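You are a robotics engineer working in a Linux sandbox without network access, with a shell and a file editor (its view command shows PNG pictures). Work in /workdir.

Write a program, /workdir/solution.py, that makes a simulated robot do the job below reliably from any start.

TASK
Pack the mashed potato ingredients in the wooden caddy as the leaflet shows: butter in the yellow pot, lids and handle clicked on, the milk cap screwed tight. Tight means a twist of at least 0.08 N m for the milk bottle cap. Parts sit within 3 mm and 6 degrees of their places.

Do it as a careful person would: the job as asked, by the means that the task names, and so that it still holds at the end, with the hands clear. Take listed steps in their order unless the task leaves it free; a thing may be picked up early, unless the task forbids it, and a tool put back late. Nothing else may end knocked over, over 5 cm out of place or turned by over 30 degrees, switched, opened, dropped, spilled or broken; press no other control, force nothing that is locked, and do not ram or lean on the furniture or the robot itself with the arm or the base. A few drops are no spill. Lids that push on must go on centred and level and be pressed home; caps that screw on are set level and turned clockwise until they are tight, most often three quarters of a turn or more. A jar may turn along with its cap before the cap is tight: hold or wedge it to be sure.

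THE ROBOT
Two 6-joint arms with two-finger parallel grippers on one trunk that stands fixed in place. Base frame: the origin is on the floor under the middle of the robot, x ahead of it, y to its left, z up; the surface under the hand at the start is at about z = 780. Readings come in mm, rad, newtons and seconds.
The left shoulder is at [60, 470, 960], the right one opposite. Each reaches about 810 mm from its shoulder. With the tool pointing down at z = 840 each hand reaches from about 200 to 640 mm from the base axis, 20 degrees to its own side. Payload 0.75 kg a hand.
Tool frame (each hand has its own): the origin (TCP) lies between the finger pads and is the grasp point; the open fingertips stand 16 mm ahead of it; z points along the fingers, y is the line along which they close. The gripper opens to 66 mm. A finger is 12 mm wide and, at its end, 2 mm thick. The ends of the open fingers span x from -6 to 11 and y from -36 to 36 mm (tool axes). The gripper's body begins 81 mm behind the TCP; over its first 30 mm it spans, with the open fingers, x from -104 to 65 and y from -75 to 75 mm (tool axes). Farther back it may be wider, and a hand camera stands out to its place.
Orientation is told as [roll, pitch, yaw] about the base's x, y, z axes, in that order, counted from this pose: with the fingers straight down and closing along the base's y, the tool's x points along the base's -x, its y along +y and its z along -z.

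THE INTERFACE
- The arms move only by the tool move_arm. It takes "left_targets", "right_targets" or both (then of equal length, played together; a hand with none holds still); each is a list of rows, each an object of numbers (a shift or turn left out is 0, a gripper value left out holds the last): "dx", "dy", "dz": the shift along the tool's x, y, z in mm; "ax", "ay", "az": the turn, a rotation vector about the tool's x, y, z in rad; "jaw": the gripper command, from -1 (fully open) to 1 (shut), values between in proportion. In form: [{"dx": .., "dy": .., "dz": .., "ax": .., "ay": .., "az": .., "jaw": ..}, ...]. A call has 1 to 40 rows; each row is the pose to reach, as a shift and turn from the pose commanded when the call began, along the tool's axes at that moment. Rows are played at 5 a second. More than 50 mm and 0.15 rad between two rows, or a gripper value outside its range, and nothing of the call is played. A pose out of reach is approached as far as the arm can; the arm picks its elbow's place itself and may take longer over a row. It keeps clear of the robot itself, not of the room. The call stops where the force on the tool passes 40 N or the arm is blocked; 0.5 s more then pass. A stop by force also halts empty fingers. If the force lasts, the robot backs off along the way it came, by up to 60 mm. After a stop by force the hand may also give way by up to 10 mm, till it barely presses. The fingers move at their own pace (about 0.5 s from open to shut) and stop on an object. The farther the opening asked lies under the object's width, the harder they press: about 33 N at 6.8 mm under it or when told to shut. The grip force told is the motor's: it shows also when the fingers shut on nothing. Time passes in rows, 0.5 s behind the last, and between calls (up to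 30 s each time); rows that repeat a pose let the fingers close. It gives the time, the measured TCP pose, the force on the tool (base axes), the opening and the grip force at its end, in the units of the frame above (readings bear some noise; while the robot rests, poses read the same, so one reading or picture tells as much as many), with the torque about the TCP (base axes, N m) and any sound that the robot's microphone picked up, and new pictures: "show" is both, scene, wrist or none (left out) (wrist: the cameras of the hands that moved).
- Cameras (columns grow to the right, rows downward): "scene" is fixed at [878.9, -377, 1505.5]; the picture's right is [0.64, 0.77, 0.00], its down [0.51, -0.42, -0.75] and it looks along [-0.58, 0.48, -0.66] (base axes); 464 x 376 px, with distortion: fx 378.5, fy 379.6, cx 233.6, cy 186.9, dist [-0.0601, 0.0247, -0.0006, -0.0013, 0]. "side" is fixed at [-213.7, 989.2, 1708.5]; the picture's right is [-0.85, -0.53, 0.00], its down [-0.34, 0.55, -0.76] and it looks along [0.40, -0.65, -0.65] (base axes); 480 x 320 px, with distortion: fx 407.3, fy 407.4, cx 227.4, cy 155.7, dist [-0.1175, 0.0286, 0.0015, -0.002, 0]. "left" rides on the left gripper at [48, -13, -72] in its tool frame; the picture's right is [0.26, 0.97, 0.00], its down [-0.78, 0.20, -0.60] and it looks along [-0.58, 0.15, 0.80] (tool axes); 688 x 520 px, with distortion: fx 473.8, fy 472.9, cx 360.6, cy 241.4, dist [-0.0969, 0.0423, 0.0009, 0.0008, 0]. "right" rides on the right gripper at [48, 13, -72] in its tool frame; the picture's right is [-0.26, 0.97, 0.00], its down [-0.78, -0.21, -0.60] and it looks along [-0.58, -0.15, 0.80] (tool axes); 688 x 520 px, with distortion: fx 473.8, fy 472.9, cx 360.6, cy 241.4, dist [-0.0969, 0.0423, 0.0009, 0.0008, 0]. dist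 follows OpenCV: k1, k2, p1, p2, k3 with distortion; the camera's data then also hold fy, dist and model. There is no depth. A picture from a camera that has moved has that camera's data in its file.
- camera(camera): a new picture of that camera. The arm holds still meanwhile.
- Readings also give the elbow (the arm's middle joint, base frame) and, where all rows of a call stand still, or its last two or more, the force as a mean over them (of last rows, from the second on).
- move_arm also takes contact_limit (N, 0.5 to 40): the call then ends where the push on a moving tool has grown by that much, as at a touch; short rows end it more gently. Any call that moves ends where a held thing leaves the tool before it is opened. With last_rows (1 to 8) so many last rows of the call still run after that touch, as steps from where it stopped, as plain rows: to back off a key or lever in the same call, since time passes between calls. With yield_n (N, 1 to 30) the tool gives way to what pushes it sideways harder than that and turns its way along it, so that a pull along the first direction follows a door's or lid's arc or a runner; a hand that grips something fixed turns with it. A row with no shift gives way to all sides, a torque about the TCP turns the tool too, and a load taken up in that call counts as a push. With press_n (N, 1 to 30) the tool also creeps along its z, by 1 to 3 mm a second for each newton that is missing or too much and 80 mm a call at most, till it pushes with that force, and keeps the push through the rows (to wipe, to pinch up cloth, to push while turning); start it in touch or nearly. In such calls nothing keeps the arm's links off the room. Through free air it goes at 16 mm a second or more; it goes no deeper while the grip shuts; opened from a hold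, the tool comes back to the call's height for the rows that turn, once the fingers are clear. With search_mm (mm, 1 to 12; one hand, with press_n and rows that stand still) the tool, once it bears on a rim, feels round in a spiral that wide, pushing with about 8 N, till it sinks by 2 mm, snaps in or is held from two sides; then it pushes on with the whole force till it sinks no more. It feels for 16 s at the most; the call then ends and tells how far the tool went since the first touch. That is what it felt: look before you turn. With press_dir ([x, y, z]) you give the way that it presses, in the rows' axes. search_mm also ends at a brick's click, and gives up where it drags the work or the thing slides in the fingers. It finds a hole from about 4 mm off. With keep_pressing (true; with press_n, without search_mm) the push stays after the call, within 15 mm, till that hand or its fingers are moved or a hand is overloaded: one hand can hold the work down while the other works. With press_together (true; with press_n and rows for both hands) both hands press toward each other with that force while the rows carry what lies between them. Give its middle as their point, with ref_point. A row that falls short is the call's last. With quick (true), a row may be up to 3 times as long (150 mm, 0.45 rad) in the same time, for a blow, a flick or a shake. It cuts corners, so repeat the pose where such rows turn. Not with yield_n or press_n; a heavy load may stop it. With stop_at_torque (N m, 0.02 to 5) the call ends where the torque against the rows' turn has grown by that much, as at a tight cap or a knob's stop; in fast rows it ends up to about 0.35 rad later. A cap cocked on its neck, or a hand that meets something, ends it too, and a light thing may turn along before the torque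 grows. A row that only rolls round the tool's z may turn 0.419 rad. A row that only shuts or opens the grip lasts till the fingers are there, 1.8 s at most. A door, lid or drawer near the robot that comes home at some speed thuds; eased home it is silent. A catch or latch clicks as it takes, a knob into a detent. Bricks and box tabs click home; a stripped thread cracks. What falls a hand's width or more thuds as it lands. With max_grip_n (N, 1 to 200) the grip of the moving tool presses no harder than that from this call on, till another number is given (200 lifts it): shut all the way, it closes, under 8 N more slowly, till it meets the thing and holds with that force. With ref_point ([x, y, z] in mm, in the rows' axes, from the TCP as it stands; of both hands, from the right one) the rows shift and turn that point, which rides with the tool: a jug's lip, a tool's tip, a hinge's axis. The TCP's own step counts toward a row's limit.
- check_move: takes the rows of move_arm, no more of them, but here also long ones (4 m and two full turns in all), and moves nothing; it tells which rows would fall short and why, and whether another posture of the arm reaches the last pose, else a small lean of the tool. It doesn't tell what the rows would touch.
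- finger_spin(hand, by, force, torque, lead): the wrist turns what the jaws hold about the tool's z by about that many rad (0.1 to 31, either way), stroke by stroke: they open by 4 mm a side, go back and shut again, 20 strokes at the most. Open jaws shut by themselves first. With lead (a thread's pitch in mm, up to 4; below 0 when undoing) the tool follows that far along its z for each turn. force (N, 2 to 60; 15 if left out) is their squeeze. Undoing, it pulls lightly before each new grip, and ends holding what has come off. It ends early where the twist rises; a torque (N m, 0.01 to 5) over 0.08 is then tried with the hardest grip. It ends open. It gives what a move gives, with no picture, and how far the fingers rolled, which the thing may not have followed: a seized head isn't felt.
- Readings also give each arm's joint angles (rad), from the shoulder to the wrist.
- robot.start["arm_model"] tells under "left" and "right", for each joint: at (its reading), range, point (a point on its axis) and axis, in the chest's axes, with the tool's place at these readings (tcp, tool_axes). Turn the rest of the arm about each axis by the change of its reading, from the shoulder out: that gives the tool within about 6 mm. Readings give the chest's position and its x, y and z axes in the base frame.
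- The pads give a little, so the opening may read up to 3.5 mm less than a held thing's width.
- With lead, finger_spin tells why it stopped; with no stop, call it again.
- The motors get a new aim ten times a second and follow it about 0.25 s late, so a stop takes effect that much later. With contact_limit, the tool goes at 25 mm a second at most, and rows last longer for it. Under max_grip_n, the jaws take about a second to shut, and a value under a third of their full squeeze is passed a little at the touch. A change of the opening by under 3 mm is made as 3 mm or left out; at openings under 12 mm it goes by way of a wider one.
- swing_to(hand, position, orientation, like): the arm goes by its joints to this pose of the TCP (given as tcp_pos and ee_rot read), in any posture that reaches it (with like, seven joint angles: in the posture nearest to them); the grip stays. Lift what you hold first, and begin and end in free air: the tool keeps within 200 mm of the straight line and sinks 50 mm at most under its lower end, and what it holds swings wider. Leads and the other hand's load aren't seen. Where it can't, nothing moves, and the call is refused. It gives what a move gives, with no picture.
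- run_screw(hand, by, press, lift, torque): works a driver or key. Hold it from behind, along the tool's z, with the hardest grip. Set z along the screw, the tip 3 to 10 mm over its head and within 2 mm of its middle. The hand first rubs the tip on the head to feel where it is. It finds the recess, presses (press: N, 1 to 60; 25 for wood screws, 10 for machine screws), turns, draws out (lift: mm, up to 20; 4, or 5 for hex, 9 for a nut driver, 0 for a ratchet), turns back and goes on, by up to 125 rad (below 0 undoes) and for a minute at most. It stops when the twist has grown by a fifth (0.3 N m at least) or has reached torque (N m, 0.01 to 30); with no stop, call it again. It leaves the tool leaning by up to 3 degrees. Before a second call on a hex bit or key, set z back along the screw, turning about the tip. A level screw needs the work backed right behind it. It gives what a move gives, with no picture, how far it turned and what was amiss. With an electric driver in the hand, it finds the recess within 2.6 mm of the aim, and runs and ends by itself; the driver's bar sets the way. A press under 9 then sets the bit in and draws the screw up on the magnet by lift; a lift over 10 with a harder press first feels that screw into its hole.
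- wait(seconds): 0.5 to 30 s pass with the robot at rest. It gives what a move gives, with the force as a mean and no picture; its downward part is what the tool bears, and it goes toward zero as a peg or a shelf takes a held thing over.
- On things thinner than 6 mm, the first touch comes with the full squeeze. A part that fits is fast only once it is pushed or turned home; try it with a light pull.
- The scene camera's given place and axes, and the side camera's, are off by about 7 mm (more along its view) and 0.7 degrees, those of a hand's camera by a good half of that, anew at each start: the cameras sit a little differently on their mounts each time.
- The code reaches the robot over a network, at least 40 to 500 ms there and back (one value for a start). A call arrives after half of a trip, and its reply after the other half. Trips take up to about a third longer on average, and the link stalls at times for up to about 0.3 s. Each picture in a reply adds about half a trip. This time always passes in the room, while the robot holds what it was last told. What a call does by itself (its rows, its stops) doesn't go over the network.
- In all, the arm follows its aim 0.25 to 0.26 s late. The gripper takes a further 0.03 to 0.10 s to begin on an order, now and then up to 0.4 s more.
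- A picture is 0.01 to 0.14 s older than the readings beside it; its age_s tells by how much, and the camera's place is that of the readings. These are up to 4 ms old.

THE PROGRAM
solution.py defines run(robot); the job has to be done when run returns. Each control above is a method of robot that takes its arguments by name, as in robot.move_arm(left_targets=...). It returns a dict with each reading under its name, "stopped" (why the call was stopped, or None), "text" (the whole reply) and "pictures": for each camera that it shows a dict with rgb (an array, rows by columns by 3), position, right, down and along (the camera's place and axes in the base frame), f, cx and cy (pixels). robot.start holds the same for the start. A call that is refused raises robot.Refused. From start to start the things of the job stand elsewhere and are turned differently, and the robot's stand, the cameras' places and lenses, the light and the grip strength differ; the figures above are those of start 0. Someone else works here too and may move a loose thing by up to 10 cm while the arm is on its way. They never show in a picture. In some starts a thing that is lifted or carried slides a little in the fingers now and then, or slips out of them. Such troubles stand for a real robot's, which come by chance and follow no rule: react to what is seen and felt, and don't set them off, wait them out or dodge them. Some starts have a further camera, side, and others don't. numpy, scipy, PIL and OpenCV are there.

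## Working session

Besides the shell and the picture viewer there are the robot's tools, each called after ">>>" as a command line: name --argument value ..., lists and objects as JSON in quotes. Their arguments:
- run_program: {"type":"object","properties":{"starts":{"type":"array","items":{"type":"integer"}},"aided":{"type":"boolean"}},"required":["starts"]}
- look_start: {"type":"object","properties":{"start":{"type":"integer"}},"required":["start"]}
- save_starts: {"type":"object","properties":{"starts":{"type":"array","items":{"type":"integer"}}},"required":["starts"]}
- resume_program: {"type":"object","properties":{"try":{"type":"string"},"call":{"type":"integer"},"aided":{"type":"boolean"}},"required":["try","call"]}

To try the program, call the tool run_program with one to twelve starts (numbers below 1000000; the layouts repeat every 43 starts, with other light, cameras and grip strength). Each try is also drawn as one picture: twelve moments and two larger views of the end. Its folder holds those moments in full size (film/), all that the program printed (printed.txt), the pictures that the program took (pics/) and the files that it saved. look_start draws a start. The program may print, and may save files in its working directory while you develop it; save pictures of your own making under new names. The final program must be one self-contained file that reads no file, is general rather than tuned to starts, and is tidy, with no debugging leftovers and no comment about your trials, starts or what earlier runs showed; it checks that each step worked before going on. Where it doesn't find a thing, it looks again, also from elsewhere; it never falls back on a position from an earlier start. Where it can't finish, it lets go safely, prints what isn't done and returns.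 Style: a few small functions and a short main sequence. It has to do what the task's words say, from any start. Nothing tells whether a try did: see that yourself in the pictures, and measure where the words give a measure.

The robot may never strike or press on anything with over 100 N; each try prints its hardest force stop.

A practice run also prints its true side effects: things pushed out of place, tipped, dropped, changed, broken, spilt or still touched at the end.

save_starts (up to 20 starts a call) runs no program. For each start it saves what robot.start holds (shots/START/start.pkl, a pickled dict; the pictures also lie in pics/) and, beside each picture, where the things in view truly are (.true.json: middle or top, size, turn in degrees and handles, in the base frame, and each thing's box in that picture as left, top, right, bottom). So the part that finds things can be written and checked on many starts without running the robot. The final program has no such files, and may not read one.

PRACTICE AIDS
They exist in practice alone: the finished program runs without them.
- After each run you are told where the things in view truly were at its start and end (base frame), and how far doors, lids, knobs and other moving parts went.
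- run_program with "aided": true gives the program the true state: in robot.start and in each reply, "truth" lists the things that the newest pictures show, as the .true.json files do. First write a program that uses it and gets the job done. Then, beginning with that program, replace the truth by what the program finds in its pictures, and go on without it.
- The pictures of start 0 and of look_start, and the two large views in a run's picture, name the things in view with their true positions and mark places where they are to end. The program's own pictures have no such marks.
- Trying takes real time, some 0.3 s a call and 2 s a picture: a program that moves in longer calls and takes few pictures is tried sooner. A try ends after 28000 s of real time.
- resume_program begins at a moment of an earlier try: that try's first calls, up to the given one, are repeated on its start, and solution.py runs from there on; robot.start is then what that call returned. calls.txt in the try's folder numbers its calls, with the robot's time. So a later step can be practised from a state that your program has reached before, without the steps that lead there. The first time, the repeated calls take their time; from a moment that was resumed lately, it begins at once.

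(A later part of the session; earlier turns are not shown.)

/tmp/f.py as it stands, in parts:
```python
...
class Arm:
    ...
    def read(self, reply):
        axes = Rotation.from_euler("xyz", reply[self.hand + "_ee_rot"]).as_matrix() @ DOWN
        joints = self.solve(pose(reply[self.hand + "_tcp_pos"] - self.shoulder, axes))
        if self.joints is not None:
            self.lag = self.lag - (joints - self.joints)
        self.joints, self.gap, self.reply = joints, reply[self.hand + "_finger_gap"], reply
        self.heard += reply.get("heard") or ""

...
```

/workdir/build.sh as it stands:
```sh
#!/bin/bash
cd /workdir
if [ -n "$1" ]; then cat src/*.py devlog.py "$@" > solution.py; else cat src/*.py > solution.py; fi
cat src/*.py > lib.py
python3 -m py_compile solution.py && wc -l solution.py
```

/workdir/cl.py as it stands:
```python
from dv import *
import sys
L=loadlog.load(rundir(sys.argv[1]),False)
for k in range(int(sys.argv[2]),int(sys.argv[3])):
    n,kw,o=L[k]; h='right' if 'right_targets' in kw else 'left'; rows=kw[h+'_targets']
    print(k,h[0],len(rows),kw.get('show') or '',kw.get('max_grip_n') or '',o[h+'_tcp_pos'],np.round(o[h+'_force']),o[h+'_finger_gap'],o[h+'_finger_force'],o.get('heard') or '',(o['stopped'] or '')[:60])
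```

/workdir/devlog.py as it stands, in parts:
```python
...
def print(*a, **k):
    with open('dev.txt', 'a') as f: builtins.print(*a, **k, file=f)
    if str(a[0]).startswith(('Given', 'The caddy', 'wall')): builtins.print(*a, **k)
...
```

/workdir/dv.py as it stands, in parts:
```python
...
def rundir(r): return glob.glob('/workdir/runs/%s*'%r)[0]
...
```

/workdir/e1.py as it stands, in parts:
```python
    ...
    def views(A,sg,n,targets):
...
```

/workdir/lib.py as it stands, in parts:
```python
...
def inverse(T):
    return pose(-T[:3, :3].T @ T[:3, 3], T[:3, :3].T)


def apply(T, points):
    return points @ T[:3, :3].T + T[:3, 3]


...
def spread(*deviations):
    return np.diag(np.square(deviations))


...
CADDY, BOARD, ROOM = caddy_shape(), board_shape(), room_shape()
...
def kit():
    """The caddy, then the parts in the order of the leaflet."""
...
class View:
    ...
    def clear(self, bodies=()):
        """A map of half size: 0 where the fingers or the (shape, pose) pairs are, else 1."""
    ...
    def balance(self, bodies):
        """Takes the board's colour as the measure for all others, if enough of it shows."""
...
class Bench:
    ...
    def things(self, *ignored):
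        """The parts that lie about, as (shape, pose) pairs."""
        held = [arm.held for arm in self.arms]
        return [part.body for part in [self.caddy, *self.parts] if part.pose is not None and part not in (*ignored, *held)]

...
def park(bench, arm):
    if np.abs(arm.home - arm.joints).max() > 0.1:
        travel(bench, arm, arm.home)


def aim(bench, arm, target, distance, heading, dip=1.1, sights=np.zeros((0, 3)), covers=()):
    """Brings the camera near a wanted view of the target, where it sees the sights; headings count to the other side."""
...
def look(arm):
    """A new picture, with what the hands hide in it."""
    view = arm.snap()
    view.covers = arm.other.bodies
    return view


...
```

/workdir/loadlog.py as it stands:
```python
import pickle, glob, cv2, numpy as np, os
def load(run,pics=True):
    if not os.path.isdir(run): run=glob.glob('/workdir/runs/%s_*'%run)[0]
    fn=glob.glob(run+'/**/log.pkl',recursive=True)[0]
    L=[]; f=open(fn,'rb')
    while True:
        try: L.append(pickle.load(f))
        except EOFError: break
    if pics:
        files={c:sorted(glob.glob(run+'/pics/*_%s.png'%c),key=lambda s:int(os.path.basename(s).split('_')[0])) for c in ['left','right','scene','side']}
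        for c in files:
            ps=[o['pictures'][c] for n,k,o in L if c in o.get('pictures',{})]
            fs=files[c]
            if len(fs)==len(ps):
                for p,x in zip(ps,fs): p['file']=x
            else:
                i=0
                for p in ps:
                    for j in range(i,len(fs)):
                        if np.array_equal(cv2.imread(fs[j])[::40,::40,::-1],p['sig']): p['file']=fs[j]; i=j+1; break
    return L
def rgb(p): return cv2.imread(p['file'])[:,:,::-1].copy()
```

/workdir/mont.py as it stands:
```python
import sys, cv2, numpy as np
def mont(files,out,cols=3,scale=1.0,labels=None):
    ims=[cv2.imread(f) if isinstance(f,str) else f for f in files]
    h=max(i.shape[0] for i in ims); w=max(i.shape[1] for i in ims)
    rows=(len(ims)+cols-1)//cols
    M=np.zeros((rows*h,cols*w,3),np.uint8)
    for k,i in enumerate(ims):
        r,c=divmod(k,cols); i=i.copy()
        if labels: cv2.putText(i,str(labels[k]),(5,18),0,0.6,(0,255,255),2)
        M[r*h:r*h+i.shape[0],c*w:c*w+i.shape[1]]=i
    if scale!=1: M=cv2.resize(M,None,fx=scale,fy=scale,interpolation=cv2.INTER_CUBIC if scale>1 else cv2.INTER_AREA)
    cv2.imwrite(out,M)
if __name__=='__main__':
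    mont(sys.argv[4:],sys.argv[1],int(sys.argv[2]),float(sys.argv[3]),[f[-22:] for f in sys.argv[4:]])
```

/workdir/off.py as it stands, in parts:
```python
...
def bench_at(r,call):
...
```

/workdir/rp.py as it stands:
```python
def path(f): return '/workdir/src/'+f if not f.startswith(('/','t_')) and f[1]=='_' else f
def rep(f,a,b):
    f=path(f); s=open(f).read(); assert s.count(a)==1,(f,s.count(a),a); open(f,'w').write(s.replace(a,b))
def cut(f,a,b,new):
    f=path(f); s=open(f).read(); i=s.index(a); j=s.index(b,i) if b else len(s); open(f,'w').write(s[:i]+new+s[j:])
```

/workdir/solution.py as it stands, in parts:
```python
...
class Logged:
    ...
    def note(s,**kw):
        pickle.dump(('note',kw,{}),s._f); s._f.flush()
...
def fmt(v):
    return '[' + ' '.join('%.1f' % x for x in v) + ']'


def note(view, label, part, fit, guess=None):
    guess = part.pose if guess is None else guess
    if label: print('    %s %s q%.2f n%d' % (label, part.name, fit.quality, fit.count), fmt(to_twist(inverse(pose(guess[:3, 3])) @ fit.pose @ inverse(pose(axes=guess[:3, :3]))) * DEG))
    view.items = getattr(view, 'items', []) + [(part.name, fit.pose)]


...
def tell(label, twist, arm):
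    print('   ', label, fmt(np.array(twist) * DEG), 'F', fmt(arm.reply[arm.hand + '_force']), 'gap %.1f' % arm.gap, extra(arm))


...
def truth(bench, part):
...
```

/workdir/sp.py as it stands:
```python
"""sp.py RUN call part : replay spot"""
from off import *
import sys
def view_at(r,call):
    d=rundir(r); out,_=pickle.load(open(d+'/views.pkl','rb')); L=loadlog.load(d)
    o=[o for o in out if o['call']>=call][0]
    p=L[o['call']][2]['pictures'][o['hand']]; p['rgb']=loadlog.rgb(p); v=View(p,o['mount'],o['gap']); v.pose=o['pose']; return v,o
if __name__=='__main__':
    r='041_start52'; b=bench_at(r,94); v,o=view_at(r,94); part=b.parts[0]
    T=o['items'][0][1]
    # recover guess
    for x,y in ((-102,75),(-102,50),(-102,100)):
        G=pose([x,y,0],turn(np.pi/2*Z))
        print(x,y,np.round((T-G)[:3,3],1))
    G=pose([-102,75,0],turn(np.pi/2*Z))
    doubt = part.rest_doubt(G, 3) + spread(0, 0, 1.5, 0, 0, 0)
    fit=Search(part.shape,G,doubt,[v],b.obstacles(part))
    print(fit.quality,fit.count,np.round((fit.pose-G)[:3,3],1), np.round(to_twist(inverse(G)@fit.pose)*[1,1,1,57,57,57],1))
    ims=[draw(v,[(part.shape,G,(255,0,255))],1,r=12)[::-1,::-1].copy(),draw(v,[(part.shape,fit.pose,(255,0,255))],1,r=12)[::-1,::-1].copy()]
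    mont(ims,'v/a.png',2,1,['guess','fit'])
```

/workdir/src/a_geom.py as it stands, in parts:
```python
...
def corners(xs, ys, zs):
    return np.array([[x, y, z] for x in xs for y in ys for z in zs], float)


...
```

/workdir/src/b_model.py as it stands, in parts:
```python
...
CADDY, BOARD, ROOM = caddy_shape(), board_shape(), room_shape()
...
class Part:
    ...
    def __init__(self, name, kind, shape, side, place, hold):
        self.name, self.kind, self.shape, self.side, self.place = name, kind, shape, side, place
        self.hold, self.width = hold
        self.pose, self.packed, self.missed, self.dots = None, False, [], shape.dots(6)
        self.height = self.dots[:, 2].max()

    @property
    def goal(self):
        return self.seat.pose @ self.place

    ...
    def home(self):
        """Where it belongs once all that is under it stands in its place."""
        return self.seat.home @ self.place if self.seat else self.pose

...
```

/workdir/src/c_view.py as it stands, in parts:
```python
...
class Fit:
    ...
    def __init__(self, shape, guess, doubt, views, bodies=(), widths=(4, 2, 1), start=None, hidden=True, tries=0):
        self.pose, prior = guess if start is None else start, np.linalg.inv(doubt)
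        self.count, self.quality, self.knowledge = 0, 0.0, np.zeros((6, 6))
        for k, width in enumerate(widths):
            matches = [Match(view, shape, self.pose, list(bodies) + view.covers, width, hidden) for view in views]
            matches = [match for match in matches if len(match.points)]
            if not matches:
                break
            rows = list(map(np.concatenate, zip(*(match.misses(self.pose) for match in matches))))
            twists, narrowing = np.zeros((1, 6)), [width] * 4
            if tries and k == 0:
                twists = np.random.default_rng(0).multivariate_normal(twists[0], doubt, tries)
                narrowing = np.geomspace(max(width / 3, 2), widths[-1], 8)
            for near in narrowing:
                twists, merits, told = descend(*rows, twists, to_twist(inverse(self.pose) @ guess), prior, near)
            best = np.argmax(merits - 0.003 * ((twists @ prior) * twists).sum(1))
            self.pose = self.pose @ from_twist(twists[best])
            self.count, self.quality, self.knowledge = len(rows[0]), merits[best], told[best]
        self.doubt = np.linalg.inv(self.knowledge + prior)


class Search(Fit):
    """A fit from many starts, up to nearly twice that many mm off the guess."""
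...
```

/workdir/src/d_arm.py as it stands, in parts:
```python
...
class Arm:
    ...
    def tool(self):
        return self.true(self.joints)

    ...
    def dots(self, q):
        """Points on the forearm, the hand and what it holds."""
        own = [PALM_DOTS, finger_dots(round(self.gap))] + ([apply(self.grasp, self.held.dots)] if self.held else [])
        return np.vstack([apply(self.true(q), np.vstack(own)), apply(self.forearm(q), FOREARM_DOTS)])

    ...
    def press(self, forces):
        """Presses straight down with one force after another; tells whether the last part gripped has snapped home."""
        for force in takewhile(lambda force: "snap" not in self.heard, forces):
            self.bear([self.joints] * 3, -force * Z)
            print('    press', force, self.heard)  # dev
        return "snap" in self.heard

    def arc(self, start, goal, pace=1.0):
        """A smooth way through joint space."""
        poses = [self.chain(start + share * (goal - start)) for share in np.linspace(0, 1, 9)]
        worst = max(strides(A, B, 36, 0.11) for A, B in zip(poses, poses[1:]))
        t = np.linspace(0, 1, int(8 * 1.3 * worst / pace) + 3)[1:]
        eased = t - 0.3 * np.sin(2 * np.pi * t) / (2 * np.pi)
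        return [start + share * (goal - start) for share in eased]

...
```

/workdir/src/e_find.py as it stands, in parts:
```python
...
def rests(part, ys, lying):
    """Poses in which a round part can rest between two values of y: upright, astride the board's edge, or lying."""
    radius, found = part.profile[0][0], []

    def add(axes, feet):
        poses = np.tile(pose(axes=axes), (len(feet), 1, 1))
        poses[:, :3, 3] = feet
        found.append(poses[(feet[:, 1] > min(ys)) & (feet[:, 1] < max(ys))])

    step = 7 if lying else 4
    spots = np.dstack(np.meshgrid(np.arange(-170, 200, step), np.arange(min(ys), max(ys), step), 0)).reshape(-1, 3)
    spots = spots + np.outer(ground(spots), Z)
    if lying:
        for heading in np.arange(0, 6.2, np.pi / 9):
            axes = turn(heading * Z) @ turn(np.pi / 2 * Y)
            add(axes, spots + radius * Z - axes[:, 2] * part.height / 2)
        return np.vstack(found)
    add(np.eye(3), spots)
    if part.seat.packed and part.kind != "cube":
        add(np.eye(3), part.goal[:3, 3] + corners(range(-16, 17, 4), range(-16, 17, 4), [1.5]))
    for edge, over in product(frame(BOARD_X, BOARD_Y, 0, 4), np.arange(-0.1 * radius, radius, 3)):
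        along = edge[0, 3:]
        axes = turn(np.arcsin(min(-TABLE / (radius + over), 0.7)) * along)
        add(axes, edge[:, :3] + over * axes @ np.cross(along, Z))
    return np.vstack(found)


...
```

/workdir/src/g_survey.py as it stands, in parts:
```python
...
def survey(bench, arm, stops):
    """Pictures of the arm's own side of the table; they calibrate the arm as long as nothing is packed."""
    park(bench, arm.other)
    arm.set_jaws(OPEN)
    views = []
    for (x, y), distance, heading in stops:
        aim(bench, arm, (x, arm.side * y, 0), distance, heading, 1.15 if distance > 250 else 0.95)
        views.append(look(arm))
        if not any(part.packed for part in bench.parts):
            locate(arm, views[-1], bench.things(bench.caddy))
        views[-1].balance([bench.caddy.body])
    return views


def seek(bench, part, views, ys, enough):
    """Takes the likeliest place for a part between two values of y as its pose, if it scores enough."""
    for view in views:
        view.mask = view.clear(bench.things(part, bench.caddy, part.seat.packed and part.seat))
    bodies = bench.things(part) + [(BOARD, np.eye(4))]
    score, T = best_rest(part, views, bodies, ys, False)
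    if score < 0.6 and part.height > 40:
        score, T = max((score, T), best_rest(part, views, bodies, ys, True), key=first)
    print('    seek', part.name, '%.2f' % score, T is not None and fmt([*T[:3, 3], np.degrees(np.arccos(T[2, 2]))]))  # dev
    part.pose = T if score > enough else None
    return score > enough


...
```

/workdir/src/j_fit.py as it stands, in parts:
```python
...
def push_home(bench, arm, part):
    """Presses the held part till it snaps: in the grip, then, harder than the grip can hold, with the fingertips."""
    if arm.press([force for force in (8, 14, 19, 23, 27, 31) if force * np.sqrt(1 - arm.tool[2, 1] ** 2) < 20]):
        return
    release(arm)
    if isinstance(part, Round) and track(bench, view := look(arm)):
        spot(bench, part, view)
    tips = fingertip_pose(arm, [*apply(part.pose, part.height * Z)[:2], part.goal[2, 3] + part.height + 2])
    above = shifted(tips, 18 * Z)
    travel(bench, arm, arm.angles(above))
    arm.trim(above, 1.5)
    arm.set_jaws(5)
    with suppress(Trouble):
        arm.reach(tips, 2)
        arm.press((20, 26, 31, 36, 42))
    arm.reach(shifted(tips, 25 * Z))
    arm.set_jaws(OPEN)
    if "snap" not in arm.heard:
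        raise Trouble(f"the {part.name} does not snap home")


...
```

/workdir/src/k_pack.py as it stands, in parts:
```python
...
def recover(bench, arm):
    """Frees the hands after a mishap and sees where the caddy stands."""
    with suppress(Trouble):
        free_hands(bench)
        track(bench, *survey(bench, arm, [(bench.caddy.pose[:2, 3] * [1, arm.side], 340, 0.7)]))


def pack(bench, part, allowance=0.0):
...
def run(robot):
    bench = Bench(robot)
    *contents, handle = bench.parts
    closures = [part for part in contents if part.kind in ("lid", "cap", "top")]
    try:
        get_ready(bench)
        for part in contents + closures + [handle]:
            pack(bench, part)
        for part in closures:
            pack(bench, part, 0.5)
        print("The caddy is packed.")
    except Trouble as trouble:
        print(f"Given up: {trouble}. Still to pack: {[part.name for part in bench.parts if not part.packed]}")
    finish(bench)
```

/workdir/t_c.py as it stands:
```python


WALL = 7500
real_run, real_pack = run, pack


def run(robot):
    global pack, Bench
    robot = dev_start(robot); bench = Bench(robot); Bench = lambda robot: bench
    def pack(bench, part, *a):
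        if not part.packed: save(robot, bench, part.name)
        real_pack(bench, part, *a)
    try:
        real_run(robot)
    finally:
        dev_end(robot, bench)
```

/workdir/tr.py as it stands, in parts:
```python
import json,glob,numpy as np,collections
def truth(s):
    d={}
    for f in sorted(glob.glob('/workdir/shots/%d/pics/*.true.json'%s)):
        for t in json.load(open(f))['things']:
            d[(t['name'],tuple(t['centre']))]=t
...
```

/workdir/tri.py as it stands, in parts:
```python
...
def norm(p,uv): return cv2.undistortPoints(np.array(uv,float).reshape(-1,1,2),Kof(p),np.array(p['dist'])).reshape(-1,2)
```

```bash
cd /workdir && python3 cl.py 045_start60 488 506; cat > q1.py <<'E'
from dv import *
L=loadlog.load(rundir('045_start60'),False)
for k in range(488,520):
    n,kw,o=L[k]
    if o['stopped']:
        for j in (k-1,k): print(j,[ {a:round(b,2) for a,b in r.items()} for r in L[j][1]['right_targets'][:3]], L[j][2]['time'])
E
python3 q1.py
```

```text
488 r 5   [503.9, -66.9, 916.5] [4. 5. 1.] 33.5 33.1  
489 r 4   [502.9, -68.3, 916.2] [-1. -1. -2.] 33.5 32.9  
490 r 38   [504.1, -68.0, 906.7] [ 2.  1. -0.] 33.5 33.2  
491 r 4   [503.9, -68.0, 906.6] [-3. -2. -2.] 33.5 33.6  
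492 r 18   [504.9, -66.8, 908.4] [-4. -6.  9.] 33.5 32.9  
493 r 2   [503.6, -67.2, 908.2] [-4. -5. -2.] 33.5 32.9  
494 r 7   [496.8, -59.0, 908.4] [-0. -0.  2.] 33.5 33.3  
495 r 3   [493.7, -56.3, 909.6] [-1. -2. -1.] 44.5 0.1  
496 r 17   [490.3, -57.2, 898.4] [-2. -3. -2.] 44.5 0.1  
497 r 4   [492.1, -56.7, 899.2] [2. 1. 1.] 44.5 0.4  
498 r 4   [491.7, -57.1, 899.2] [0. 0. 0.] 44.5 0.3  
499 r 4   [491.8, -56.9, 901.2] [3. 2. 2.] 44.5 0.5  
500 r 3   [493.4, -58.5, 900.8] [2. 0. 2.] 30.0 32.7  
501 r 18   [489.2, -49.0, 900.7] [-2. -4. 15.] 27.7 32.6  
502 r 2   [482.5, -52.5, 870.7] [2. 3. 1.] 0.0 25.4  stopped in row 1 (right hand): the held thing left the tool;
503 r 3   [482.1, -52.6, 868.5] [4. 5. 1.] 65.9 0.1  
504 r 26   [376.8, -76.0, 1013.9] [1. 3. 1.] 65.9 0.1  
505 r 1 wrist  [376.7, -76.0, 1013.9] [2. 2. 1.] 65.9 0.1  
501 [{'dx': -1.92, 'dy': 1.5, 'dz': -3.23, 'ax': -0.0, 'ay': -0.0, 'az': -0.01}, {'dx': 4.66, 'dy': 3.4, 'dz': 9.6, 'ax': -0.01, 'ay': 0.02, 'az': -0.01}, {'dx': 11.55, 'dy': 5.28, 'dz': 22.26, 'ax': -0.01, 'ay': 0.05, 'az': -0.01}] 1385.1
502 [{'dx': -21.36, 'dy': 1.45, 'dz': -35.72, 'ax': -0.06, 'ay': -0.04, 'az': 0.02}, {'dx': -21.36, 'dy': 1.45, 'dz': -35.72, 'ax': -0.06, 'ay': -0.04, 'az': 0.02}] 1386.3
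```

```bash
cd /workdir && python3 cl.py 045_start60 674 700; cat > q1.py <<'E'
from dv import *
import os
# gaps after each re-grip of the cap, over all runs
for d in sorted(glob.glob('runs/04[345]_*')):
    L=loadlog.load(d,False); g=[]
    for k,(n,kw,o) in enumerate(L):
        rows=kw.get('right_targets') or kw.get('left_targets') or []; h='right' if 'right_targets' in kw else 'left'
        if len(rows)==3 and rows[0].get('jaw')==1 and 'max_grip_n' not in kw: g.append(o[h+'_finger_gap'])
    print(d[5:],np.round(g,1))
E
python3 q1.py
```

```text
674 r 7   [508.5, -64.9, 915.9] [ 0.  1. -1.] 48.8 0.1  
675 r 8   [513.1, -59.5, 901.5] [ 2.  2. -0.] 48.8 0.0  
676 r 3  200 [513.5, -59.0, 901.6] [ 4.  2. -0.] 33.5 32.3  
677 r 9   [495.1, -55.7, 902.1] [4. 3. 2.] 33.5 32.7  
678 r 3   [495.9, -55.6, 902.0] [-2. -1. -2.] 44.9 0.1  
679 r 16   [492.0, -55.8, 895.2] [-6. -5. -2.] 44.9 0.0  
680 r 3   [492.1, -55.7, 895.7] [-3. -1.  0.] 33.9 33.1  
681 r 29   [493.2, -55.3, 899.2] [ -6. -10.  16.] 33.5 32.8  
682 r 2   [493.5, -55.1, 899.6] [ 1.  1. -2.] 33.5 32.8  
683 r 3   [493.5, -55.1, 899.7] [3. 3. 1.] 44.9 0.1  
684 r 29   [493.3, -56.1, 894.9] [2. 1. 1.] 44.9 0.2  
685 r 3   [493.3, -56.1, 895.0] [ 2.  2. -0.] 33.1 32.6  
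686 r 29   [490.4, -54.3, 897.8] [-7. -8. 14.] 33.1 32.1  
687 r 2   [491.0, -55.3, 898.4] [-1. -0. -3.] 33.1 31.9  
688 r 3   [492.0, -55.1, 900.6] [-3. -4. -3.] 45.2 0.1  
689 r 28   [492.6, -55.7, 901.9] [-7. -6. -2.] 45.2 0.0  
690 r 4   [493.6, -56.5, 897.3] [4. 2. 0.] 45.2 0.0  
691 r 3   [493.4, -56.3, 901.0] [-7. -7. -3.] 33.9 33.3  
692 r 29   [490.6, -54.1, 899.9] [-5. -9. 16.] 33.9 32.8  
693 r 2   [490.8, -54.7, 900.2] [-2. -2. -2.] 33.9 33.2  
694 r 3   [491.4, -55.4, 900.6] [-2. -2. -0.] 44.9 0.1  
695 r 28   [493.0, -56.2, 900.8] [2. 0. 0.] 44.9 0.1  
696 r 4   [492.4, -57.3, 885.7] [-2. -0. -2.] 44.9 0.1  
697 r 4   [492.7, -57.1, 889.0] [7. 4. 1.] 44.9 0.0  
698 r 4   [493.2, -56.6, 891.7] [ 2.  2. -1.] 44.9 0.0  
699 r 4   [492.3, -55.9, 897.3] [-2.  0. -1.] 44.9 0.1  
043_start10 [33.7 33.3 33.7 34.  34.  33.7 33.7]
043_start11 [32.6 33.3 33.9 33.9 33.6]
043_start17 [33.9 33.3 33.9 33.  33.6 33.3 33.9 33.6]
043_start19 [33.1 33.5 33.9 33.5 33.5]
043_start23 [33.5 33.8 33.8 33.5 33.8 33.8 33.7 33.7]
043_start24 [33.7 33.7 33.7 33.3 33. ]
043_start26 [33.1 33.8 33.8 33.4 33.8 33.9 33.4 33.4]
043_start28 [33.7 33.7 33.7 34.1 33.9 33.4 33.7 34.1]
043_start29 []
043_start68 [33.5 33.8 32.9 33.5 34.  33.5 33.5 33.8]
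044_start11 [33.9 33.6 33.  33.6 33.9 33.9]
044_start29 [33.5 33.8 33.8 33.5 33.5 33.8]
044_start45 [33.3 33.6 33.9 33.9 33.6 33.9 33.9 33.3 33.6]
044_start48 [32.8 33.1 33.5 33.9 33.5 33.5]
044_start50 [33.4 33.8 33.8 33.6 33.6 33.8]
044_start51 [33.8 33.8 33.5 33.8 34.  33.5 33.5 34.  34. ]
044_start53 [33.4 33.8 33.4 33.8 33.9 33.8]
044_start55 [33.7 33.3 33.7 33.7 34.  33.7]
044_start57 [33.9 33.1 33.1 33.9 33.9 33.6 33.6 33.9 33.9 33.6 33.6 33.9 33.9 33.6 33.6 33.9]
044_start59 [33.3 33.8 33.8 33.7 33.7 33.8]
044_start61 [33.5 33.8 33.5 33.2 34.  33.8 33.5 33.8 34. ]
044_start63 [33.1 33.1 33.6 33.8 33.6 33.6]
045_start44 [33.1 33.9 33.9 33.5 33.5 33.5]
045_start47 [33.4 33.8 33.8 33.8 33.4 33.8]
045_start49 [33.1 33.6 34.  33.8 33.6 34. ]
045_start51 [33.8 32.9 33.5 33.8 33.5 33.5 34.  33.8 33.5]
045_start54 [33.5 33.5 33.8 34.1 33.8 33.5 33.8 33.8 33.5 33.5 33.8 34.1 33.8 33.3 33.8 33.8]
045_start58 [33.1 33.8 33.9 33.8 33.5 33.7 33.9 33.5]
045_start60 [30.  33.9 33.1 33.9 33.5 33.9 33.5 33.5]
045_start61 [33.5 34.  33.2 34.  33.5 34.  33.5 34.  33.5]
045_start62 [33.4 33.8 33.9 33.4 33.6 33.9]
045_start64 [33.8 33.5 34.  33.8 33.5 34.  33.5]
045_start65 [33.6 33.5 33.8 33.8 33.4 33.8 33.8 33.4 33.6]
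045_start66 [33.3 33.8 33.8 33.3 33.8 33.9 33.4 33.8 33.8]
```

```bash
cd /workdir && cat > e.py <<'E'
from rp import *
rep('src/b_model.py','''        self.pose, self.packed, self.missed, self.dots = None, False, [], shape.dots(6)
        self.height = self.dots[:, 2].max()
''','''        self.pose, self.packed, self.missed, self.dots = None, False, [], shape.dots(6)
        self.height, self.closes = self.dots[:, 2].max(), kind in ("lid", "cap", "top")
''')
rep('src/e_find.py','''    if part.seat.packed and part.kind != "cube":
        add(np.eye(3), part.goal[:3, 3] + corners(range(-16, 17, 4), range(-16, 17, 4), [1.5]))
''','''    if part.closes and part.seat.packed:
        add(np.eye(3), part.home[:3, 3] + corners(range(-15, 16, 3), range(-15, 16, 3), (0, 4)))
''')
rep('src/g_survey.py','''    for view in views:
        view.mask = view.clear(bench.things(part, bench.caddy, part.seat.packed and part.seat))
    bodies = bench.things(part) + [(BOARD, np.eye(4))]
''','''    ignored = [part, part.seat] if part.closes and part.seat.packed else [part]
    for view in views:
        view.mask = view.clear(bench.things(bench.caddy, *ignored))
    bodies = bench.things(*ignored) + [(BOARD, np.eye(4))]
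''')
rep('src/g_survey.py','''        aim(bench, arm, (x, arm.side * y, 0), distance, heading, 1.15 if distance > 250 else 0.95)
''','''        with suppress(Trouble):
            aim(bench, arm, (x, arm.side * y, 0), distance, heading, 1.15 if distance > 250 else 0.95)
''')
rep('src/k_pack.py','''        park(bench, arm.other)
        aim(bench, arm, top.mean(0), 210, heading, 1.2, top, bench.things(part, part.seat))
        yield look(arm)
''','''        with suppress(Trouble):
            park(bench, arm.other)
            aim(bench, arm, top.mean(0), 210, heading, 1.2, top, bench.things(part, part.seat))
        yield look(arm)
''')
rep('src/k_pack.py','''if part.kind in ("lid", "cap", "top")]''','''if part.closes]''')
rep('src/j_fit.py','''    if arm.press([force for force in (8, 14, 19, 23, 27, 31) if force * np.sqrt(1 - arm.tool[2, 1] ** 2) < 20]):
        return
''','''    with suppress(Trouble):
        arm.press([force for force in (8, 14, 19, 23, 27, 31) if force * np.sqrt(1 - arm.tool[2, 1] ** 2) < 20])
    if "snap" in arm.heard:
        return
''')
rep('src/d_arm.py','''        """Presses straight down with one force after another; tells whether the last part gripped has snapped home."""
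''','''        """Presses straight down with one force after another, till the last part gripped is heard to snap home."""
''')
rep('src/d_arm.py','''        return "snap" in self.heard
''','')
E
python3 e.py && ./build.sh t_c.py && cat src/a_geom.py && cat > q1.py <<'E'
from sp import *
import time, lib; lib.fmt=lambda v: np.round(v,1)
r='045_start60'
b=bench_at(r,505); p=[p for p in b.parts if p.name=='milk cap'][0]
vs=[view_at(r,o['call'])[0] for o in b.views if 505<o['call']][:3]
for v in vs: v.balance([b.caddy.body])
p.pose=None; seek(b,p,vs,(-200,80),0.52)
E
python3 q1.py
```

```text
2092 solution.py
"""Packs the mash kit into its caddy, in the order of the leaflet.

All places are in the caddy's frame (mm): the origin lies under the caddy's middle on the board's top, x points away
from the robot, y to its left, z up. Each arm learns its own errors from pictures of the caddy and the board.
"""
from collections import namedtuple
from contextlib import suppress
from copy import copy
from functools import cached_property, lru_cache, partial
from itertools import chain, islice, product, takewhile
from operator import itemgetter

import cv2
import numpy as np
from scipy.spatial import ConvexHull
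from scipy.spatial.transform import Rotation


# ---------------------------------------------------------------- poses

X, Y, Z = np.eye(3)
first = itemgetter(0)
DOWN = np.diag([-1.0, 1.0, -1.0])


def turn(vector):
    return cv2.Rodrigues(np.asarray(vector, float))[0]


def pose(place=(0, 0, 0), axes=np.eye(3)):
    T = np.eye(4)
    T[:3, :3], T[:3, 3] = axes, place
    return T


def inverse(T):
    return pose(-T[:3, :3].T @ T[:3, 3], T[:3, :3].T)


def apply(T, points):
    return points @ T[:3, :3].T + T[:3, 3]


def from_twist(x):
    return pose(x[:3], turn(x[3:]))


def to_twist(T):
    return np.concatenate([T[:3, 3], Rotation.from_matrix(T[:3, :3]).as_rotvec()])


def shifted(T, by):
    return pose(T[:3, 3] + by, T[:3, :3])


def between(A, B, share):
    return A @ from_twist(to_twist(inverse(A) @ B) * share)


def strides(A, B, length, angle):
    """How many steps of at most that length and angle lie between two poses."""
    move = to_twist(inverse(A) @ B)
    return max(np.linalg.norm(move[:3]) / length, np.linalg.norm(move[3:]) / angle)


def spins(T, step):
    """The poses that T takes as it turns round its own z in such steps."""
    return T @ np.array([pose(axes=turn(spin * Z)) for spin in np.arange(0, 6.28, step)])


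def levelled(T, height):
    """The upright pose nearest to T at that height."""
    return pose([*T[:2, 3], height], turn(np.arctan2(T[1, 0] - T[0, 1], T[0, 0] + T[1, 1]) * Z))


def unit(v):
    return v / (np.linalg.norm(v, axis=-1, keepdims=True) + 1e-12)


def angle_between(a, b):
    return np.arccos(np.clip(unit(a) @ unit(b), -1, 1))


def spread(*deviations):
    return np.diag(np.square(deviations))


def in_outer_frame(T, covariance):
    """A twist's covariance in the frame T, told in the frame that T is given in."""
    R = T[:3, :3]
    A = np.block([[R, np.cross(T[:3, 3], R.T).T], [np.zeros((3, 3)), R]])
    return A @ covariance @ A.T


def slopes(function, x, steps):
    """The Jacobian of a pose-valued function, as twists in the outer frame."""
    back = inverse(function(x))
    return np.array([to_twist(function(x + d) @ back) / step for d, step in zip(np.diag(steps), steps)]).T


# ---------------------------------------------------------------- shapes

class Solid:
    """A convex body, for hiding and for collisions."""

    def __init__(self, corners):
        self.corners = np.array(corners, float)
        hull = ConvexHull(self.corners)
        self.planes = hull.equations[np.unique(hull.equations.round(4), axis=0, return_index=True)[1]]
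        self.facets = self.corners[hull.simplices]

    def moved(self, T):
        solid = copy(self)
        solid.corners, solid.facets, solid.planes = apply(T, self.corners), apply(T, self.facets), self.planes @ inverse(T)
        return solid

    def dots(self, gap):
        """Points on the surface, about that far apart."""
        found = [self.corners]
        for facet in self.facets:
            n = int(np.linalg.norm(facet - np.roll(facet, 1, axis=0), axis=1).max() / gap) + 1
            found.append(np.array([(i, j, n - i - j) for i in range(n + 1) for j in range(n + 1 - i)]) @ facet / n)
        found = np.vstack(found)
        return found[np.unique(np.round(found / gap), axis=0, return_index=True)[1]]

    def distance(self, points):
        return (points @ self.planes[:, :3].T + self.planes[:, 3]).max(-1)

    def hides(self, eye, points, grown):
        a = self.planes[:, :3] @ eye + self.planes[:, 3] - grown
        b = points @ self.planes[:, :3].T + self.planes[:, 3] - grown
        t = a / (a - b + 1e-12)
        enter = np.where((a > 0) & (b < 0), t, 0).max(1)
        leave = np.where((a < 0) & (b > 0), t, 1).min(1)
        return (enter < leave) & ~((a > 0) & (b > 0)).any(1)


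class Shape:
    """Solids, edge samples (point, direction) and the cones whose outlines show as edges."""

    def __init__(self, solids=(), lines=(), cones=()):
        self.solids, self.lines, self.cones = list(solids), list(lines), list(cones)

    def __add__(self, other):
        return Shape(self.solids + other.solids, self.lines + other.lines, self.cones + other.cones)

    def moved(self, T):
        return Shape([solid.moved(T) for solid in self.solids],
                     [np.c_[apply(T, rows[:, :3]), rows[:, 3:] @ T[:3, :3].T] for rows in self.lines],
                     [(T @ own, *sizes) for own, *sizes in self.cones])

    def edges(self, eye):
        found = list(self.lines)
        for T, r0, z0, r1, z1 in self.cones:
            x, y, z = apply(inverse(T), eye)
            cosine = (r0 + (r1 - r0) / (z1 - z0) * (z - z0)) / max(np.hypot(x, y), 1e-6)
            for side in (1, -1) if abs(cosine) < 1 else ():
                angle = np.arctan2(y, x) + side * np.arccos(cosine)
                out = np.array([np.cos(angle), np.sin(angle), 0])
                found.append(line(apply(T, r0 * out + z0 * Z), apply(T, r1 * out + z1 * Z), 3))
        return np.vstack(found)

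    def hides(self, eye, points, grown=-0.4):
        hidden = np.zeros(len(points), bool)
        for solid in self.solids:
            hidden |= solid.hides(eye, points, grown)
        return hidden

    def clearance(self, points, enough):
        """The least distance to the points, or `enough` if it is more."""
        for solid in self.solids:
            near = ((points > solid.corners.min(0) - enough) & (points < solid.corners.max(0) + enough)).all(1)
            enough = solid.distance(points[near]).min(initial=enough)
        return enough

    def dots(self, gap):
        return np.vstack([solid.dots(gap) for solid in self.solids])


def clearance(points, bodies, enough=15.0):
    """The least distance between points and (shape, pose) pairs, or `enough` if it is more."""
    for shape, T in bodies:
        own = apply(T, np.vstack([solid.corners for solid in shape.solids]))
        near = ((points > own.min(0) - enough) & (points < own.max(0) + enough)).all(1)
        if near.any():
            enough = shape.clearance(apply(inverse(T), points[near]), enough)
    return enough


def line(a, b, gap):
    a, b = np.array(a, float), np.array(b, float)
    n = max(int(np.linalg.norm(b - a) / gap), 1)
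    return np.c_[a + np.outer((np.arange(n) + 0.5) / n, b - a), np.tile(unit(b - a), (n, 1))]


def circle(radius, z, n, T=np.eye(4)):
    angle = np.arange(n) * 2 * np.pi / n
    out = np.c_[np.cos(angle), np.sin(angle), np.zeros(n)]
    return np.c_[apply(T, radius * out + z * Z), np.cross(Z, out) @ T[:3, :3].T]


def corners(xs, ys, zs):
    return np.array([[x, y, z] for x in xs for y in ys for z in zs], float)


def frame(xs, ys, z, gap):
    ring = corners(xs, ys, [z])[[0, 1, 3, 2]]
    return [line(a, b, gap) for a, b in zip(ring, np.roll(ring, 1, axis=0))]


def block(xs, ys, zs):
    return Shape([Solid(corners(xs, ys, zs))])


def box(xs, ys, zs, gap=3):
    uprights = [line(c, [c[0], c[1], zs[1]], gap) for c in corners(xs, ys, zs[:1])]
    return block(xs, ys, zs) + Shape(lines=frame(xs, ys, zs[0], gap) + frame(xs, ys, zs[1], gap) + uprights)


def prism(outline, ys):
    """A solid from an outline of (x, z) pairs."""
    return Shape([Solid([[x, y, z] for x, z in outline for y in ys])])


def turned(profile, rims, T=np.eye(4)):
    """A body of revolution from (radius, height) pairs; rims are the circles that show as edges."""
    shape = Shape(lines=[circle(r, z, int(10 + 1.4 * r), T) for r, z in rims])
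    for (r0, z0), (r1, z1) in zip(profile, profile[1:]):
        if z1 > z0:
            ends = np.vstack([circle(r0, z0, 16, T), circle(r1, z1, 16, T)])[:, :3]
            shape += Shape([Solid(ends)], cones=[(T, r0, z0, r1, z1)])
    return shape


def rod(a, b, radius, rimmed):
    """A cylinder between two points of the plane y = 0."""
    x, _, z = np.subtract(b, a)
    profile = [(radius, 0), (radius, np.hypot(x, z))]
    return turned(profile, profile * rimmed, pose(a, turn(np.arctan2(x, z) * Y)))
    seek milk cap 0.73 [ 44.7 -61.3  89.9   0.2]
```

```bash
cd /workdir && ls -d runs/04[0-5]_* | wc -l; for f in runs/04[0-5]_*/; do g=$f/dev.txt; [ -f $g ] || g=$f/printed.txt; awk -v r=${f:5:12} '/ (left|right) (True|False) cost/{p=$0} /left the tool/{print r, substr(p,1,40), "|", substr($0,42,30)}' $g; done; echo; for f in runs/04[0-5]_*/; do g=$f/dev.txt; [ -f $g ] || g=$f/printed.txt; grep -h "is not where" $g | sort -u; done | sed 's/Trying again: the //; s/ is not.*//' | sort | uniq -c
```

```text
61
041_start21/ yellow lid left True cost 0.17 tilt 0 t9 | stopped in row 8 (left hand): 
042_start5/ blue pot left True cost 0.07 tilt 10 t81 | stopped in row 8 (left hand): 
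043_start24/ salt right True cost 0.03 tilt 0 t1541 c |  stopped in row 6 (right hand)
043_start29/ purple lid left True cost 0.21 tilt 0 t1 | stopped in row 3 (left hand): 
044_start51/ salt right True cost 0.18 tilt 15 t1395  |  stopped in row 5 (right hand)
045_start54/ yellow pot left True cost 0.11 tilt 10 t | stopped in row 9 (left hand): 
045_start60/ milk cap right True cost 0.21 tilt 15 t1 |  stopped in row 1 (right hand)

      3 blue pot
      1 butter
      3 green lid
      2 green pot
      1 milk bottle
      1 milk cap
      1 pepper
      1 purple lid
      5 purple pot
      3 salt
      1 salt top
      4 yellow lid
      3 yellow pot
```

```bash
cd /workdir && ./final.sh /tmp/f.py && python3 - <<'E'
import ast,collections
t=ast.parse(open('/tmp/f.py').read())
st=collections.Counter(); ld=collections.Counter()
for n in ast.walk(t):
    if isinstance(n,ast.Attribute): (st if isinstance(n.ctx,ast.Store) else ld)[n.attr]+=1
print('stored, never loaded',[a for a in st if not ld[a]])
# unused arguments and locals
for f in ast.walk(t):
    if isinstance(f,ast.FunctionDef):
        names={n.id for n in ast.walk(f) if isinstance(n,ast.Name) and isinstance(n.ctx,ast.Load)}
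        args=[a.arg for a in f.args.args if a.arg not in names and a.arg!='self']
        loc=[n.id for n in ast.walk(f) if isinstance(n,ast.Name) and isinstance(n.ctx,ast.Store) and n.id not in names and n.id!='_']
        if args or loc: print(f.name,args,loc)
E
grep -n "print\|#" /tmp/f.py | grep -v "# -----" | cut -c1-160; grep -n "pace\|\.reply\|\.quality" /tmp/f.py | cut -c1-150
```

```text
unused ['run']
undefined []
1918 lines, longest 124
204 [(28, 'route'), (25, 'rests'), (21, 'watch'), (21, 'slot_in'), (21, 'push_home')]
stored, never loaded ['doubt', 'reply']
handle_move ['part'] []
credit ['view', 'T'] []
rest_doubt ['T'] []
rest_doubt ['T'] []
312:    leans = [(0, np.eye(4))]  # how the closing fingers may turn it, with a cost for each
313:    play, swings = np.zeros((6, 6)), ()  # how it may roll in the fingers, and the angles by which a knock may swing it
314:    strays = [pose(by) for by in corners((-12, 0, 12), (-12, 0, 12), [0])]  # where to look if it is not quite in its place
480:COLOURS = {  # log(red / green), log(blue / green) and log(green), less those of the board: middle and spread
735:    # kinematics
787:    # calibration
812:    # motion
1880:            print("Trying again:", trouble)
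1914:        print("The caddy is packed.")
1916:        print(f"Given up: {trouble}. Still to pack: {[part.name for part in bench.parts if not part.packed]}")
403:        points = apply(T, corners(np.linspace(8 - self.half, self.half - 8, 14), [0], (22, 32)))
419:        bend = [(SOCKET_Y - 22 + 22 * np.cos(angle), 0, 118 + 22 * np.sin(angle)) for angle in np.linspace(0, np.pi / 2, 4)]
649:        self.count, self.quality, self.knowledge = 0, 0.0, np.zeros((6, 6))
659:                narrowing = np.geomspace(max(width / 3, 2), widths[-1], 8)
664:            self.count, self.quality, self.knowledge = len(rows[0]), merits[best], told[best]
675:        self.found = self.quality > 0.5 and self.count > 15
723:        self.joints, self.gap, self.reply = joints, reply[self.hand + "_finger_gap"], reply
865:    def arc(self, start, goal, pace=1.0):
866:        """A smooth way through joint space."""
867:        poses = [self.chain(start + share * (goal - start)) for share in np.linspace(0, 1, 9)]
869:        t = np.linspace(0, 1, int(8 * 1.3 * worst / pace) + 3)[1:]
928:    best = max(fits, key=lambda fit: fit.quality)
932:    return best.quality > 0.6
943:    fit = max(fits, key=lambda fit: fit.quality)
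944:    if fit.quality < 0.56 or fit.count < 40:
979:        angles = np.arange(0, 6, np.pi / 3) if z0 == z1 else np.linspace(-0.9, 0.9, 4)
1052:    return max(fits, key=lambda fit: fit.quality)
1066:            found.append((np.sqrt(part_scores(part, views, fit.pose[None])[0] * fit.quality) - 0.06 * misses, fit.pose))
1213:        fit = max((Search(shape, T, doubt, [view], bodies) for T in guesses), key=lambda fit: fit.quality)
1214:        if fit.quality > 0.55 and fit.count > 40:
1416:        return fit.quality * part.credit(view, fit.pose) + expected - 3 / max(fit.count - 10, 1), fit
1511:        fits += [(fit.quality - 0.01 * scale - 0.08 * abs(swing) ** 0.5, fit.pose)] * int(fit.found)
1512:        if fit.found and fit.quality > 0.7:
1571:SHARES = np.linspace(0, 1, 36)[1:, None]
1607:    sights = apply(part.goal, corners(np.linspace(-part.half, part.half, 6), [0], np.linspace(28, part.height + 25, 4)))
```

```bash
cd /workdir && cat > e.py <<'E'
from rp import *
rep('src/c_view.py','''        self.doubt = np.linalg.inv(self.knowledge + prior)
''','')
rep('src/d_arm.py','''        self.joints, self.gap, self.reply = joints, reply[self.hand + "_finger_gap"], reply
''','''        self.joints, self.gap = joints, reply[self.hand + "_finger_gap"]
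        self.reply = reply  # dev
''')
rep('src/d_arm.py','def arc(self, start, goal, pace=1.0):','def arc(self, start, goal):')
rep('src/d_arm.py','int(8 * 1.3 * worst / pace)','int(8 * 1.3 * worst)')
E
python3 e.py && ./build.sh t_c.py && cat > q1.py <<'E'
from sp import *
import re
K={p.name:p for p in kit()}; H=K['handle']
for d in sorted(glob.glob('runs/045_*')):
    r=d[5:]; out,_=pickle.load(open(d+'/views.pkl','rb')); L=loadlog.load(d,False)
    k0=max(o['call'] for o in out if any(n=='handle' for n,T in o['items']))
    snaps=[(k,L[k][2]['heard']) for k in range(k0,len(L)) if L[k][2].get('heard')]
    vs=[]
    for o in out:
        c=[T for n,T in o['items'] if n=='caddy']
        if o['call']>snaps[0][0] and c and np.linalg.norm((o['pose']-c[-1])[:3,3])>200:
            v,_=view_at(r,o['call']); v.pose=inverse(c[-1])@v.pose; vs.append(v)
    fit=Search(H.shape,H.place,spread(2,2,4,.02,.03,.01),vs,[(CADDY,np.eye(4))],8)
    ends=corners((H.half,-H.half),[0],[16]); top=np.array([[0,0,140.]])
    print(r,snaps,len(vs),'q%.2f'%fit.quality,fit.count,(apply(inverse(H.place)@fit.pose,ends)-ends).ravel(),(apply(inverse(H.place)@fit.pose,top)-top).ravel())
E
python3 q1.py
```

```text
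2092 solution.py
045_start44 [(749, 'snap')] 7 q0.57 1578 [-0.2   0.08  0.9  -0.2  -0.16  0.32] [-0.49 -0.51  0.61]
045_start47 [(687, 'snap')] 7 q0.56 1517 [-0.2  -0.36  0.46 -0.2  -0.35  0.37] [-0.25 -0.49  0.41]
045_start49 [(693, 'snap')] 7 q0.58 1584 [-0.16 -0.16  0.76 -0.16 -0.28  0.13] [-0.47 -0.68  0.44]
045_start51 [(769, 'snap')] 7 q0.61 1552 [-0.23  0.75  0.36 -0.22 -0.32  0.04] [-0.38 -0.94  0.2 ]
045_start54 [(786, 'snap')] 7 q0.60 1367 [-0.11  0.49  0.53 -0.11 -0.38  0.48] [-0.13 -0.28  0.51]
045_start58 [(660, 'snap')] 7 q0.58 1489 [-0.46 -0.49  0.18 -0.46 -0.26  0.17] [-0.46 -0.85  0.17]
045_start60 [(979, 'snap')] 7 q0.63 1617 [-0.23  0.24  0.2  -0.23 -0.19  0.35] [-0.15  0.05  0.28]
045_start61 [(738, 'snap')] 7 q0.64 1642 [-0.12  0.48  0.64 -0.12 -0.84  0.75] [-0.07 -0.07  0.7 ]
045_start62 [(662, 'snap')] 7 q0.62 1555 [-0.19  0.08  0.96 -0.19 -0.15  0.32] [-0.5  -0.49  0.64]
045_start64 [(705, 'snap')] 7 q0.54 1369 [-0.08 -0.16  1.07 -0.08 -0.03  0.97] [-0.13 -0.4   1.02]
045_start65 [(717, 'snap')] 7 q0.61 1651 [-0.13 -0.5   0.46 -0.13 -0.14  1.21] [ 0.24 -0.25  0.84]
045_start66 [(801, 'snap')] 7 q0.52 1396 [-0.22 -0.02 -0.33 -0.22  0.25  0.61] [0.25 0.21 0.14]
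```

```bash
cd /workdir && ./final.sh && python3 -c "import ast;ast.parse(open('solution.py').read())" && grep -c "# dev\|note(\|truth(\|fmt(\|tell(" solution.py; cp solution.py /workdir/final_046.py
```

```text
unused ['run']
undefined []
1917 lines, longest 124
204 [(28, 'route'), (25, 'rests'), (21, 'watch'), (21, 'slot_in'), (21, 'push_home')]
0
```

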